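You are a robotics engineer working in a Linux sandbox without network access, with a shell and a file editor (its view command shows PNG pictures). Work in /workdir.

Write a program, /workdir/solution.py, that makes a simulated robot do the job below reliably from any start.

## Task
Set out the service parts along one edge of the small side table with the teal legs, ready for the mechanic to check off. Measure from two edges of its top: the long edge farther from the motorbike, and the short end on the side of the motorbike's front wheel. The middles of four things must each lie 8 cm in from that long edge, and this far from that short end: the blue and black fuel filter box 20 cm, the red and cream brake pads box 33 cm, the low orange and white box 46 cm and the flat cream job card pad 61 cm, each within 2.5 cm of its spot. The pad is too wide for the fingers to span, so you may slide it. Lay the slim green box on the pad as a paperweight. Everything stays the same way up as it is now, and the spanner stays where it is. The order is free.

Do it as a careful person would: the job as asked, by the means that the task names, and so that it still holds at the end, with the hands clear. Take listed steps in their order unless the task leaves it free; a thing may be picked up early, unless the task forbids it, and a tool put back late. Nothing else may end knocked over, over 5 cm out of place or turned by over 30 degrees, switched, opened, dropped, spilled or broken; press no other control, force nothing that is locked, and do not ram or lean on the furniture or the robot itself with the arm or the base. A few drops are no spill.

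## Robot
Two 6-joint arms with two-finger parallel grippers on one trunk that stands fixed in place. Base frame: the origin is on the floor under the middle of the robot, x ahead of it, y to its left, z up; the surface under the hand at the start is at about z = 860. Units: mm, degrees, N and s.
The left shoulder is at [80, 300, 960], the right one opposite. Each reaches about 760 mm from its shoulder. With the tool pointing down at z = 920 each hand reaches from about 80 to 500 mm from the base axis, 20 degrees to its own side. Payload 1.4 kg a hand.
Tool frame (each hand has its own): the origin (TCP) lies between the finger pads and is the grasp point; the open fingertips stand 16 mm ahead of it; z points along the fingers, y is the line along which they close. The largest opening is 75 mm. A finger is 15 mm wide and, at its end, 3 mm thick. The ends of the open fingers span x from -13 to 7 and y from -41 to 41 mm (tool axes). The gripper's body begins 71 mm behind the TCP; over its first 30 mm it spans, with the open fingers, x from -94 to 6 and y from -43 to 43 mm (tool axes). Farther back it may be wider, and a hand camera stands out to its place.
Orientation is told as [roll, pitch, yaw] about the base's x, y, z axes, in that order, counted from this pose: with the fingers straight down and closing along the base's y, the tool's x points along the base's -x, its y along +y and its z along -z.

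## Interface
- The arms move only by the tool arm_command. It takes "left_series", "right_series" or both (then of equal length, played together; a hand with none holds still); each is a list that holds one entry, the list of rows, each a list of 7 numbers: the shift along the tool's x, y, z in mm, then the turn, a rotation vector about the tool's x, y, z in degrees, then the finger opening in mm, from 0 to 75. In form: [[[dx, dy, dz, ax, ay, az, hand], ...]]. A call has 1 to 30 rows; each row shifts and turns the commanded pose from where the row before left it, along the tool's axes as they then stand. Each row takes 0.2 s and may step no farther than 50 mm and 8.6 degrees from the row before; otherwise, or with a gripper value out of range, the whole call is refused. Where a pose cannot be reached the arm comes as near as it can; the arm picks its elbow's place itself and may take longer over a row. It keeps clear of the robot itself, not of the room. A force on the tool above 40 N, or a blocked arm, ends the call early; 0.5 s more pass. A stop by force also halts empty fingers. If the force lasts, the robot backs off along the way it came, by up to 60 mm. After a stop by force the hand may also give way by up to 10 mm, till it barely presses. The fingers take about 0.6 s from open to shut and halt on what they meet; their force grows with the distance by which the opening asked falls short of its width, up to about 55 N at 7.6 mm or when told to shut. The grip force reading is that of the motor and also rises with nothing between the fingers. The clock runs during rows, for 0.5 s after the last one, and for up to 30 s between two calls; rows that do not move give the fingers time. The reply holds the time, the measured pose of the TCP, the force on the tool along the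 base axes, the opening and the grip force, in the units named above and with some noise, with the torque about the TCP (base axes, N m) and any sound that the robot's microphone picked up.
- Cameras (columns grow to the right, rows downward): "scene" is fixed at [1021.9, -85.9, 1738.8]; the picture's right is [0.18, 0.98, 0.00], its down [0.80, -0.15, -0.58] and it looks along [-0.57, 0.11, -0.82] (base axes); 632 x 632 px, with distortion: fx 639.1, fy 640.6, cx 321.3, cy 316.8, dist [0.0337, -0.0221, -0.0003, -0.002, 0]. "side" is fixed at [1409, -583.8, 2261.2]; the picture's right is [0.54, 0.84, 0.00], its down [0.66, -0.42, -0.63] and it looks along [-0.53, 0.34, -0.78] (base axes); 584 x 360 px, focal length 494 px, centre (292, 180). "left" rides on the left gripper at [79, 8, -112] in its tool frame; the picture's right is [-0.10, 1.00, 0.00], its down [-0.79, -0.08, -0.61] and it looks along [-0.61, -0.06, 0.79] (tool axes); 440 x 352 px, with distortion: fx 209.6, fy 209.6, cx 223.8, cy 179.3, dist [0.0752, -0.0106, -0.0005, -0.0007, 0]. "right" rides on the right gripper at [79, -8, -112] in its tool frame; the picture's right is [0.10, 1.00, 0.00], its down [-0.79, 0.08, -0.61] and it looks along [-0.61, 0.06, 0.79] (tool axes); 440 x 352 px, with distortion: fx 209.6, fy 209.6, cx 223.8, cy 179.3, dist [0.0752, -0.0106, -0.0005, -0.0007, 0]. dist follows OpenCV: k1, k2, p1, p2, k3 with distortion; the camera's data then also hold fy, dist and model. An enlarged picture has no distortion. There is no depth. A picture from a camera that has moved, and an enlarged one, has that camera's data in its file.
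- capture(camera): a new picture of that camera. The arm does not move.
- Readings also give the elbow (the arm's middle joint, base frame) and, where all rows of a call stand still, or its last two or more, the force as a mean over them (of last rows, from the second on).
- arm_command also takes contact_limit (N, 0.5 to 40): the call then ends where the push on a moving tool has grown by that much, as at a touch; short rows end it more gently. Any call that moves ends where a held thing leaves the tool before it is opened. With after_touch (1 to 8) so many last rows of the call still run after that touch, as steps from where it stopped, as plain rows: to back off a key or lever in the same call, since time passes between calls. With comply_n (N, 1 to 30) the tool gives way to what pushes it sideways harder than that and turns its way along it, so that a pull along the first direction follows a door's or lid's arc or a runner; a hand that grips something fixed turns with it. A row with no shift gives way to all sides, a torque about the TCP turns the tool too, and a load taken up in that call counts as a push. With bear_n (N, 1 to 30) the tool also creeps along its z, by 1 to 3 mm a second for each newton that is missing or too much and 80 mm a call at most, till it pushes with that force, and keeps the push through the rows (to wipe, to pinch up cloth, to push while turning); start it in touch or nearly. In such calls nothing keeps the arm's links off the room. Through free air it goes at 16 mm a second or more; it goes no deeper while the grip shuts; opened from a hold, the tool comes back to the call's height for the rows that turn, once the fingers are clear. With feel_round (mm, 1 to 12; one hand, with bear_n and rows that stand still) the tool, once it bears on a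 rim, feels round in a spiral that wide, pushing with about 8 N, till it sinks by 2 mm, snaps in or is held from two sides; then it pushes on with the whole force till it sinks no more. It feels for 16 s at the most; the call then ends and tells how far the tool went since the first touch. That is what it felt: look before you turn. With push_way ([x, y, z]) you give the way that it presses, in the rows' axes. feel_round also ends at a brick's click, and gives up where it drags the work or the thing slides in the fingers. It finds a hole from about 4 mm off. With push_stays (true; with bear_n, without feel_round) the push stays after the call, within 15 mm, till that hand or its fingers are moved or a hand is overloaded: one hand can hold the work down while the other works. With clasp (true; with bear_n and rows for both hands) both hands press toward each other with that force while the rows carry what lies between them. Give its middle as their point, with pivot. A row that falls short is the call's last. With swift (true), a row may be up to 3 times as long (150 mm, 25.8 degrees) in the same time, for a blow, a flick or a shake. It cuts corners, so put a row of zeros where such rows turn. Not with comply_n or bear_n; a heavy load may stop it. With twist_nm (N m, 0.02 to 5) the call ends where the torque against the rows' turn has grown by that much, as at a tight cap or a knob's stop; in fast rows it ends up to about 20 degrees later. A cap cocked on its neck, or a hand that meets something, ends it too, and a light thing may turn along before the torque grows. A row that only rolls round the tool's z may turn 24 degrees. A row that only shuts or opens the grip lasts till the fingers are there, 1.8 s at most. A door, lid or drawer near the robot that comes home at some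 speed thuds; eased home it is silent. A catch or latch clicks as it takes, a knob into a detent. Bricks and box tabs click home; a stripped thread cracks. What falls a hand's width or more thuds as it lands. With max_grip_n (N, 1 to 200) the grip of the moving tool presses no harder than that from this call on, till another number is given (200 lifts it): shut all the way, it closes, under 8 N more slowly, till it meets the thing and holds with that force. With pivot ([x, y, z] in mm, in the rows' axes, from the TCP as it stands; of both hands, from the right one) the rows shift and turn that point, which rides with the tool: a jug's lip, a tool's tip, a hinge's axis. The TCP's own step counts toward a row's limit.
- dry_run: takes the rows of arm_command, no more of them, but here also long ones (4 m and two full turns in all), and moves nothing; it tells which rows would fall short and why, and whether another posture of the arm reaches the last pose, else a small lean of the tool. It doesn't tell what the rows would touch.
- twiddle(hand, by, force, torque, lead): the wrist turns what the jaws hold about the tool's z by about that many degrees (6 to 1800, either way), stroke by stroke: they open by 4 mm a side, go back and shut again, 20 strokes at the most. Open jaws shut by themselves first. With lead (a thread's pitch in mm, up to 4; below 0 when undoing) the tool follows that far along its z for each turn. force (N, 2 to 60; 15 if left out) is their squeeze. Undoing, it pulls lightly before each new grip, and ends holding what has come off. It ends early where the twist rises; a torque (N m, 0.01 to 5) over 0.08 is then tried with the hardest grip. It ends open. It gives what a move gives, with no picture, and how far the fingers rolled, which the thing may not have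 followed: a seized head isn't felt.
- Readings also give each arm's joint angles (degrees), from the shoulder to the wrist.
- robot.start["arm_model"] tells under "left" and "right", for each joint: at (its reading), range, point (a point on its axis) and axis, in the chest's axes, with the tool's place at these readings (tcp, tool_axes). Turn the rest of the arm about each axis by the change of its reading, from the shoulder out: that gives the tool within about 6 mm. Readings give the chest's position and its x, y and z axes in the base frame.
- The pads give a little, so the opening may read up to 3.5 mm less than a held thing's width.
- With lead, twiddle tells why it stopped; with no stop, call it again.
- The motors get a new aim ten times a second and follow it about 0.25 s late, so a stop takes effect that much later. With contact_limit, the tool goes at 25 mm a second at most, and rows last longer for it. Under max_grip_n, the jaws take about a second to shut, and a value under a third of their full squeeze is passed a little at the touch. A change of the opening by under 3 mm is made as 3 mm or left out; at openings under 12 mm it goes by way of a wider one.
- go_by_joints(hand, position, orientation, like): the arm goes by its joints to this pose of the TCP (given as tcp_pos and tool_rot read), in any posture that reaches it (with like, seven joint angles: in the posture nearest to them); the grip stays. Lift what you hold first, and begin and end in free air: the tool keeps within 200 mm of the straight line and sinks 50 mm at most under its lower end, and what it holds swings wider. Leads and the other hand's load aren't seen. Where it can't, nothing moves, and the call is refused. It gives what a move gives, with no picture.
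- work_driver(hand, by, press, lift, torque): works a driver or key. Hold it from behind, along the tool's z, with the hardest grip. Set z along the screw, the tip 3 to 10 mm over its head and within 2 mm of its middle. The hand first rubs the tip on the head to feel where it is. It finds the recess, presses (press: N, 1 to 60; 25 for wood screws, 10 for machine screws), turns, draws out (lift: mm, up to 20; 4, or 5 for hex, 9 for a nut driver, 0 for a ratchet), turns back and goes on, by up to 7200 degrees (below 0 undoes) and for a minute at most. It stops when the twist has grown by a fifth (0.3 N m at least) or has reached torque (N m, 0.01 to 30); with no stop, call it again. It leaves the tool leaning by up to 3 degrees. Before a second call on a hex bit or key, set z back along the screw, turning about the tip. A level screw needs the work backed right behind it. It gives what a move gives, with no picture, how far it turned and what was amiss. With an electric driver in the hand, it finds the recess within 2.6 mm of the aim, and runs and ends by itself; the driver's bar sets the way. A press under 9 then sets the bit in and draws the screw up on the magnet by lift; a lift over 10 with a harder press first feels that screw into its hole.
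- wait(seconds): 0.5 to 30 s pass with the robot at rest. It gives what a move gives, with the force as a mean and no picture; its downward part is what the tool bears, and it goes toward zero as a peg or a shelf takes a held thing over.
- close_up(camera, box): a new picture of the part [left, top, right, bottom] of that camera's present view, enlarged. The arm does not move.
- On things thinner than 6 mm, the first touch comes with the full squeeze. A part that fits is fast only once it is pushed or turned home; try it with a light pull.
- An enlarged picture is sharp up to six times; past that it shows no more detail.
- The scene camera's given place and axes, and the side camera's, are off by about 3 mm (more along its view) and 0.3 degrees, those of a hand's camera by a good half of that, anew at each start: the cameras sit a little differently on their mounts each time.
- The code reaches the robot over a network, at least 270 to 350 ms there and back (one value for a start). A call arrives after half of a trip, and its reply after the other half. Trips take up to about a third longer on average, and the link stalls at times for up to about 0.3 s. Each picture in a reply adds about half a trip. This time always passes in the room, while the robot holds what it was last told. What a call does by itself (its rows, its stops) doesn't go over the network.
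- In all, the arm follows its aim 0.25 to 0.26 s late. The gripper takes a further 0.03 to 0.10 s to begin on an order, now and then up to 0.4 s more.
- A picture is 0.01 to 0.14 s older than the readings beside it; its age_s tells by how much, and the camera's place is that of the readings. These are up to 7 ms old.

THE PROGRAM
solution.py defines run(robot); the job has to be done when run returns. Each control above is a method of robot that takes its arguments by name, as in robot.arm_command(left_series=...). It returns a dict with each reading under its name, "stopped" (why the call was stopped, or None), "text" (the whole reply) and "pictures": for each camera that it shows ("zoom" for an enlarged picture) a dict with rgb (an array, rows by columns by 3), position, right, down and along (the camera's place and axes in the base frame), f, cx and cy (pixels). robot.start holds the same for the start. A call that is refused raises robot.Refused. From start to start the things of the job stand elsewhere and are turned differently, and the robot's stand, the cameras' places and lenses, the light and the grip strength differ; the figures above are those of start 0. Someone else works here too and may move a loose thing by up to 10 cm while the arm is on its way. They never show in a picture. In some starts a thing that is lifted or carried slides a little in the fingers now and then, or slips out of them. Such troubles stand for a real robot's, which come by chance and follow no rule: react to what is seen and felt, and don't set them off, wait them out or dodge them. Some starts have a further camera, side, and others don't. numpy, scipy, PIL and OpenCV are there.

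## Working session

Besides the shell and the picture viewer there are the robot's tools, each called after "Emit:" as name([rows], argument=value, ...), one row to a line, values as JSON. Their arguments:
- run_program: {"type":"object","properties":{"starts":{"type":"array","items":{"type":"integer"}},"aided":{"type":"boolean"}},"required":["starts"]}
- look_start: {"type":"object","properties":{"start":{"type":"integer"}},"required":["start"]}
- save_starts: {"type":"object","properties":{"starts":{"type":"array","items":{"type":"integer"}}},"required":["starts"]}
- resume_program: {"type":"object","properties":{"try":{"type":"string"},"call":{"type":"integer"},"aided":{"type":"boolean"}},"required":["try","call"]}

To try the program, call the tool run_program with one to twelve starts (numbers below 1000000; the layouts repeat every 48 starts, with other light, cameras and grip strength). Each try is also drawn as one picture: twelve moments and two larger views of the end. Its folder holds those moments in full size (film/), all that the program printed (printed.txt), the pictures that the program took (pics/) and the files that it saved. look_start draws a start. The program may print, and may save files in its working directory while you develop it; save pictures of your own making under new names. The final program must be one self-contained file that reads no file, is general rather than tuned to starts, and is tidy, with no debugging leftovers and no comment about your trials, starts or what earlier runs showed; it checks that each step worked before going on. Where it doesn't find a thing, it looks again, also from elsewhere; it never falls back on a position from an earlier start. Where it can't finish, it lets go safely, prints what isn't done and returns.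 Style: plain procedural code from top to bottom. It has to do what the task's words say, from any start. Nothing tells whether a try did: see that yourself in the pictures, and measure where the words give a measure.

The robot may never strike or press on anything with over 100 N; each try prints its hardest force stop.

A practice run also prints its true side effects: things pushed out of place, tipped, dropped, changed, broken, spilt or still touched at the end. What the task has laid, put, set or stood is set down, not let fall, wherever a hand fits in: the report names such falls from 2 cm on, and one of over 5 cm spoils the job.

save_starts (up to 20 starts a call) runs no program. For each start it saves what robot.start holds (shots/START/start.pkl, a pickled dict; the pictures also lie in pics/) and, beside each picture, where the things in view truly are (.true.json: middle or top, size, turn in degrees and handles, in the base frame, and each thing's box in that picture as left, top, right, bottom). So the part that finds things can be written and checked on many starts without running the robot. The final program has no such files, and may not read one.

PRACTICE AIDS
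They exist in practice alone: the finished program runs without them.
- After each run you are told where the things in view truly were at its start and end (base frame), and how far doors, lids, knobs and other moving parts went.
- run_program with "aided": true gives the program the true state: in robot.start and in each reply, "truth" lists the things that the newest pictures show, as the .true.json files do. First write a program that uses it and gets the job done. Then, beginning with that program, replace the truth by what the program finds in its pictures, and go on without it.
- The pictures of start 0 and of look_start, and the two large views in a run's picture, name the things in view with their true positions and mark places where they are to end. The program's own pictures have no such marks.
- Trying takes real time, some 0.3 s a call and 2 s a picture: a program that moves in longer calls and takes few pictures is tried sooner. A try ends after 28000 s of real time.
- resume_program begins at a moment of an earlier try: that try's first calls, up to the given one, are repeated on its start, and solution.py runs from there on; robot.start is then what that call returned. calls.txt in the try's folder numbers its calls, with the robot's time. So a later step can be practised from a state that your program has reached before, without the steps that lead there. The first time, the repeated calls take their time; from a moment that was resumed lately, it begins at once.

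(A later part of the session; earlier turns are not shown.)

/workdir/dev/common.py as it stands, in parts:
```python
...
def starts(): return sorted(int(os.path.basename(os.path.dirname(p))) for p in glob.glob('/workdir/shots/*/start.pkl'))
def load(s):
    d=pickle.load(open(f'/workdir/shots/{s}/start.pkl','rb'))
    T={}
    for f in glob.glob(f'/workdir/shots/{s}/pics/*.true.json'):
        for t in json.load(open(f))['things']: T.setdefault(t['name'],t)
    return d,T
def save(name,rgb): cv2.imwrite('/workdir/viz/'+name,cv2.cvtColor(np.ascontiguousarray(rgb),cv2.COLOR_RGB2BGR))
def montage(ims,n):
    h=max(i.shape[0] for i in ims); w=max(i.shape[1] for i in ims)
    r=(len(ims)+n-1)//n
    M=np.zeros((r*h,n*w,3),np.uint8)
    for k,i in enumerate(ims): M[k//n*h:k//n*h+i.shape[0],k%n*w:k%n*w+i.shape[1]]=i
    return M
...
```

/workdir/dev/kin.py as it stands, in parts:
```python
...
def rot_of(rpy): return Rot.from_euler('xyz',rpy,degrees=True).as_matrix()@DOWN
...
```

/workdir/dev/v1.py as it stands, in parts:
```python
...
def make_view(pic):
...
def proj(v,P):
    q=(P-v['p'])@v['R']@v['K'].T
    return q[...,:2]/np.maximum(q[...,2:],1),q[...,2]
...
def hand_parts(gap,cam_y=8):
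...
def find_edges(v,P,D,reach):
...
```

```bash
cd /workdir/dev; cat > t6.py <<'E'
from common import *
from v1 import *
from kin import *
np.set_printoptions(precision=2,suppress=True,linewidth=200)
ims=[];res=[]
for s in starts():
    d,T=load(s)
    for h in ('left','right'):
        p=np.array(d[h+'_tcp_pos']); R=rot_of(d[h+'_tool_rot']); v=make_view(d['pictures'][h])
        g=v['log'].mean(2); row=[]
        for sg in(-1,1):
            P=np.array([[5,sg*37.5,16],[6,sg*37.5,-10]])@R.T+p; uv=proj(v,P)[0]
            # inner edge offset and tip offset
            t=(uv[0]-uv[1]); Ln=np.linalg.norm(t); t/=Ln; n=np.array([-t[1],t[0]])
            o=np.arange(-10,10.1,.25); a=np.arange(0,Ln-10,1.)
            G=(uv[1]+a[:,None,None]*t+o[None,:,None]*n).astype(np.float32)
            pr=np.median(cv2.remap(g,G[...,0],G[...,1],cv2.INTER_LINEAR),0); dd=(pr[4:]-pr[:-4])*-sg; e=o[2:-2][dd.argmax()]
            G=(uv[0]+o[None,:,None]*t+(e+sg*1.5)*n).astype(np.float32); pr=cv2.remap(g,G[...,0],G[...,1],cv2.INTER_LINEAR)[0]; d2=pr[4:]-pr[:-4]
            row+=[e,o[2:-2][d2.argmax()],dd.max(),d2.max()]
        res.append(row)
        if s<3:
            im=cv2.resize((255*(v['rgb']/255.)**.6).astype(np.uint8),None,fx=2,fy=2,interpolation=cv2.INTER_CUBIC)
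            for part in hand_parts(75):
                uv,z=proj(v,part@R.T+p); cv2.polylines(im,[cv2.convexHull(np.round(uv[z>10]*2+.5).astype(np.int32))],True,(255,0,255),1)
            ims.append(im[250:,:])
res=np.array(res); ok=(res[:,[2,3,6,7]]>0.25).all(1); r=res[ok]
print(ok.sum(),'centre',((r[:,0]+r[:,4])/2).mean(),((r[:,0]+r[:,4])/2).std(),'width',(r[:,4]-r[:,0]).mean(),(r[:,4]-r[:,0]).std(),'tip',((r[:,1]+r[:,5])/2).mean(),((r[:,1]+r[:,5])/2).std(),(r[:,1]-r[:,5]).std())
print(res[:6])
save('a.png',montage(ims[:4],2))
E
python3 t6.py
```

```text
0 centre nan nan width nan nan tip nan nan nan
[[ 9.5  -8.5   0.02  0.11 -8.   -9.5   0.13  0.04]
 [ 0.75 -9.5   0.29  0.06  0.   -0.5   0.05  0.37]
 [ 9.25 -9.5   0.23  0.06 -7.5  -9.5   0.21  0.04]
 [ 4.5   0.25  0.04  0.29 -5.5   3.    0.34  0.  ]
 [ 9.   -9.5   0.27  0.05 -9.   -9.5   0.32  0.1 ]
 [ 9.5  -9.5   0.28  0.06 -8.5  -9.5   0.32  0.06]]/workdir/dev/t6.py:27: RuntimeWarning: Mean of empty slice.
  print(ok.sum(),'centre',((r[:,0]+r[:,4])/2).mean(),((r[:,0]+r[:,4])/2).std(),'width',(r[:,4]-r[:,0]).mean(),(r[:,4]-r[:,0]).std(),'tip',((r[:,1]+r[:,5])/2).mean(),((r[:,1]+r[:,5])/2).std(),(r[:,1]-r[:,5]).std())
numpy/_core/_methods.py:144: RuntimeWarning: invalid value encountered in scalar divide
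  ret = ret.dtype.type(ret / rcount)
numpy/_core/_methods.py:222: RuntimeWarning: Degrees of freedom <= 0 for slice
  ret = _var(a, axis=axis, dtype=dtype, out=out, ddof=ddof,
numpy/_core/_methods.py:180: RuntimeWarning: invalid value encountered in divide
  arrmean = um.true_divide(arrmean, div, out=arrmean,
numpy/_core/_methods.py:214: RuntimeWarning: invalid value encountered in scalar divide
  ret = ret.dtype.type(ret / rcount)
```

View /workdir/viz/a.png

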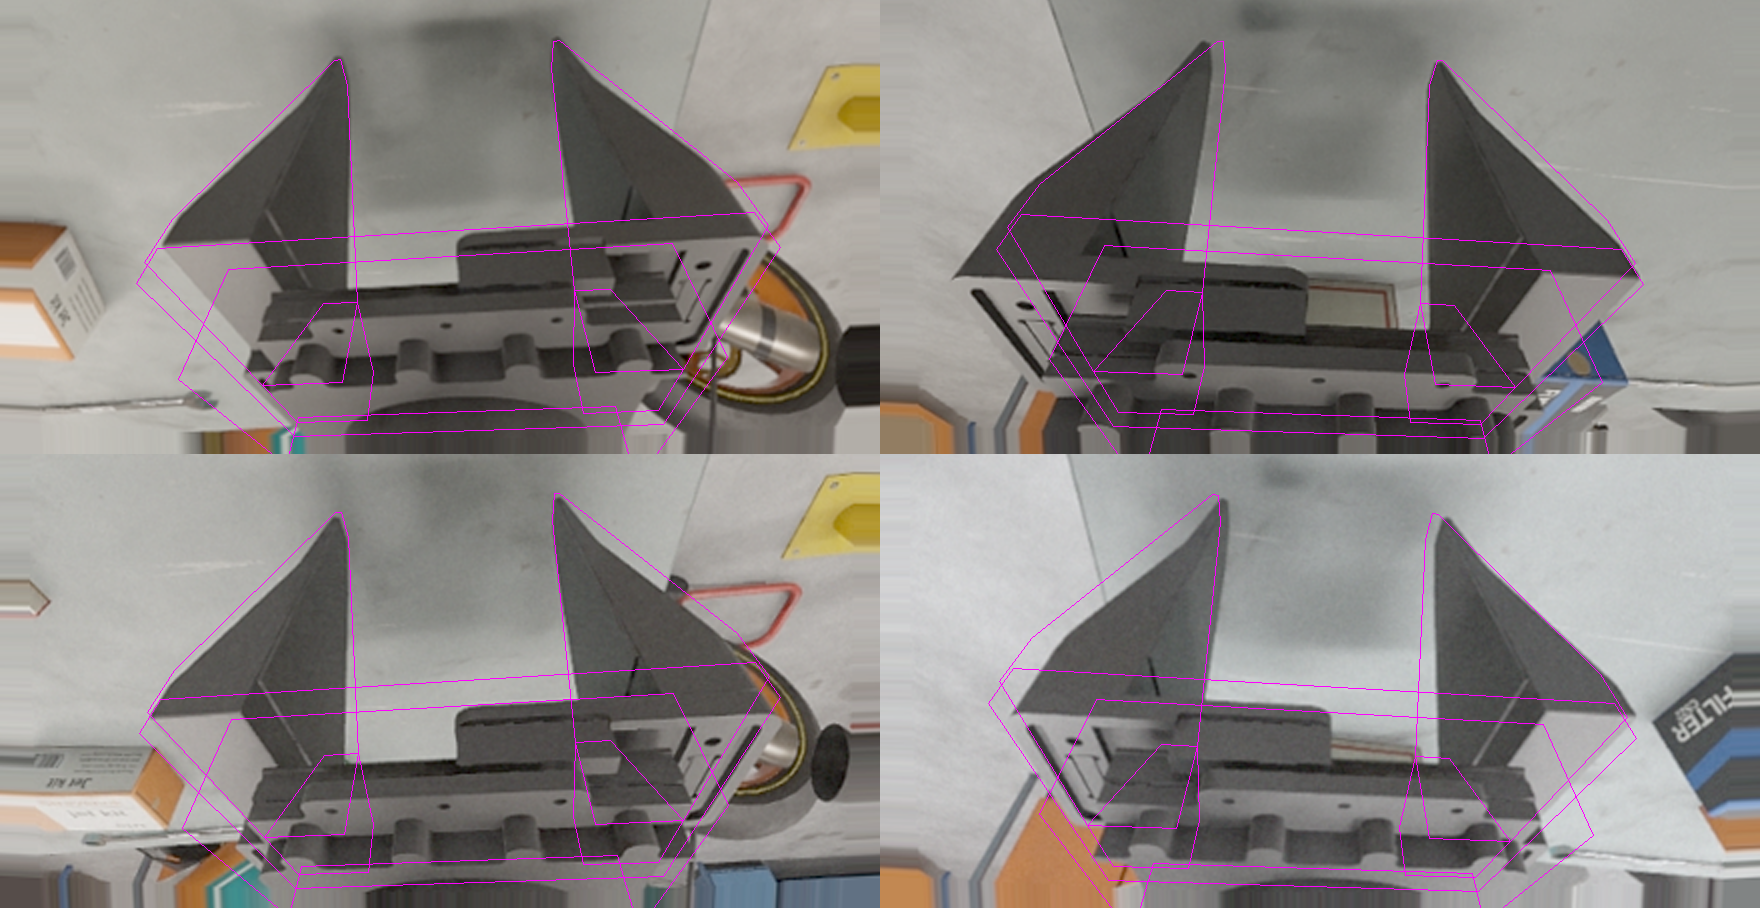

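```bash
cd /workdir/dev; cat > t6.py <<'E'
from common import *
from v1 import *
from kin import *
np.set_printoptions(precision=1,suppress=True,linewidth=200)
V=[]
for s in starts():
    d,T=load(s)
    for h in ('left','right'):
        p=np.array(d[h+'_tcp_pos']); R=rot_of(d[h+'_tool_rot']); v=make_view(d['pictures'][h])
        v['p']=(v['p']-p)@R; v['R']=R.T@v['R']; V.append(v)
zs=np.array([16,8,0,-10,-20,-30,-40,-50,-57,-63.]); th=np.interp(-zs,[-16,0,52,63],[2,5,22,25])
zi=np.array([16,8,0,-10,-20,-30]); xi=np.interp(-zi,[-16,38],[-5,-60]); yi=np.zeros(len(zi))
def model():
    P=[];D=[];I=[]
    for s in(-1,1):
        for base,line in((0,np.stack([6.5+0*zs,37.5+th,zs],1)),(len(zs),np.stack([xi,37.5+yi,zi],1))):
            for k in range(len(line)-1):
                for t in(.2,.5,.8):
                    P.append((line[k]*(1-t)+line[k+1]*t)*[1,s,1]); dd=(line[k+1]-line[k])*[1,s,1]; D.append(dd/np.linalg.norm(dd))
                    w=np.zeros(len(zs)+len(zi)); w[base+k]=(1-t)*s; w[base+k+1]=t*s; I.append(w)
    return np.array(P),np.array(D),np.array(I)
X=np.zeros((len(V),3))
for it in range(6):
    P,D,I=model(); A=[];b=[];Q=[]
    for i,v in enumerate(V):
        x=np.zeros(3) if it<3 else X[i].copy()
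        for reach in(12,9,6,4,3):
            e,s,G,_,_=find_edges({**v,'p':v['p']+x},P,D,reach); dx=np.zeros(3)
            for _ in range(5):
                w=s/(1+((e+G@dx)/(reach/4))**2); dx=np.linalg.solve(G.T@(G*w[:,None])+np.eye(3)/4,-G.T@(w*e)-x/4)
            x+=dx
        X[i]=x; r=e+G@dx; Q.append(np.mean(s*(np.abs(r)<1)))
        A.append(I*G[:,1:2]*np.sqrt(w)[:,None]); b.append((r-G@X.mean(0))*np.sqrt(w))
    u=np.linalg.lstsq(np.vstack(A),np.concatenate(b),rcond=None)[0]; th+=u[:len(zs)]; yi+=u[len(zs):]
    print(X.mean(0),X.std(0),np.percentile(Q,[0,10,50]).round(2),th,yi)
print(X[:6])
E
python3 t6.py
```

```text
[-0.5 -0.2  3.6] [1.4 1.2 1.5] [0.4 0.5 0.5] [ 1.8  3.4  4.6  6.3 10.7 14.7 18.9 21.9 22.9 25.1] [0.1 0.3 0.6 1.5 1.3 0.2]
[-0.4 -0.2  2.3] [1.5 1.2 1.7] [0.7 0.7 0.8] [ 1.4  3.1  4.7  6.   9.5 13.9 18.2 22.5 22.6 24.6] [0.5 0.7 1.  2.  2.9 1.2]
[-0.1 -0.2  0. ] [1.5 1.2 1.8] [0.8 0.8 0.9] [ 1.3  3.1  4.7  6.1  9.4 13.9 17.8 22.6 23.  24.3] [0.7 0.8 1.2 2.1 3.1 3. ]
[ 0.1 -0.2 -0.9] [1.5 1.2 1.8] [0.8 0.9 0.9] [ 1.3  3.3  4.7  6.2  9.7 14.1 18.2 22.6 23.3 24.5] [0.5 0.7 1.  2.  2.9 3.4]
[ 0.  -0.2 -0.3] [1.5 1.2 1.8] [0.8 0.9 0.9] [ 1.4  3.3  4.7  6.3  9.9 14.3 18.4 22.7 23.3 24.8] [0.4 0.5 0.9 1.8 2.7 3.5]
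[-0.  -0.2  0.3] [1.5 1.2 1.8] [0.8 0.9 0.9] [ 1.4  3.3  4.7  6.3  9.9 14.2 18.4 22.7 23.3 24.9] [0.4 0.5 0.9 1.8 2.7 3.6]
[[ 0.2  0.  -3.6]
 [-3.   2.9  4.9]
 [ 0.7  0.5  0.9]
 [ 0.3 -3.7  0. ]
 [-1.   1.3 -1.9]
 [ 0.2 -1.5 -1.4]]
```

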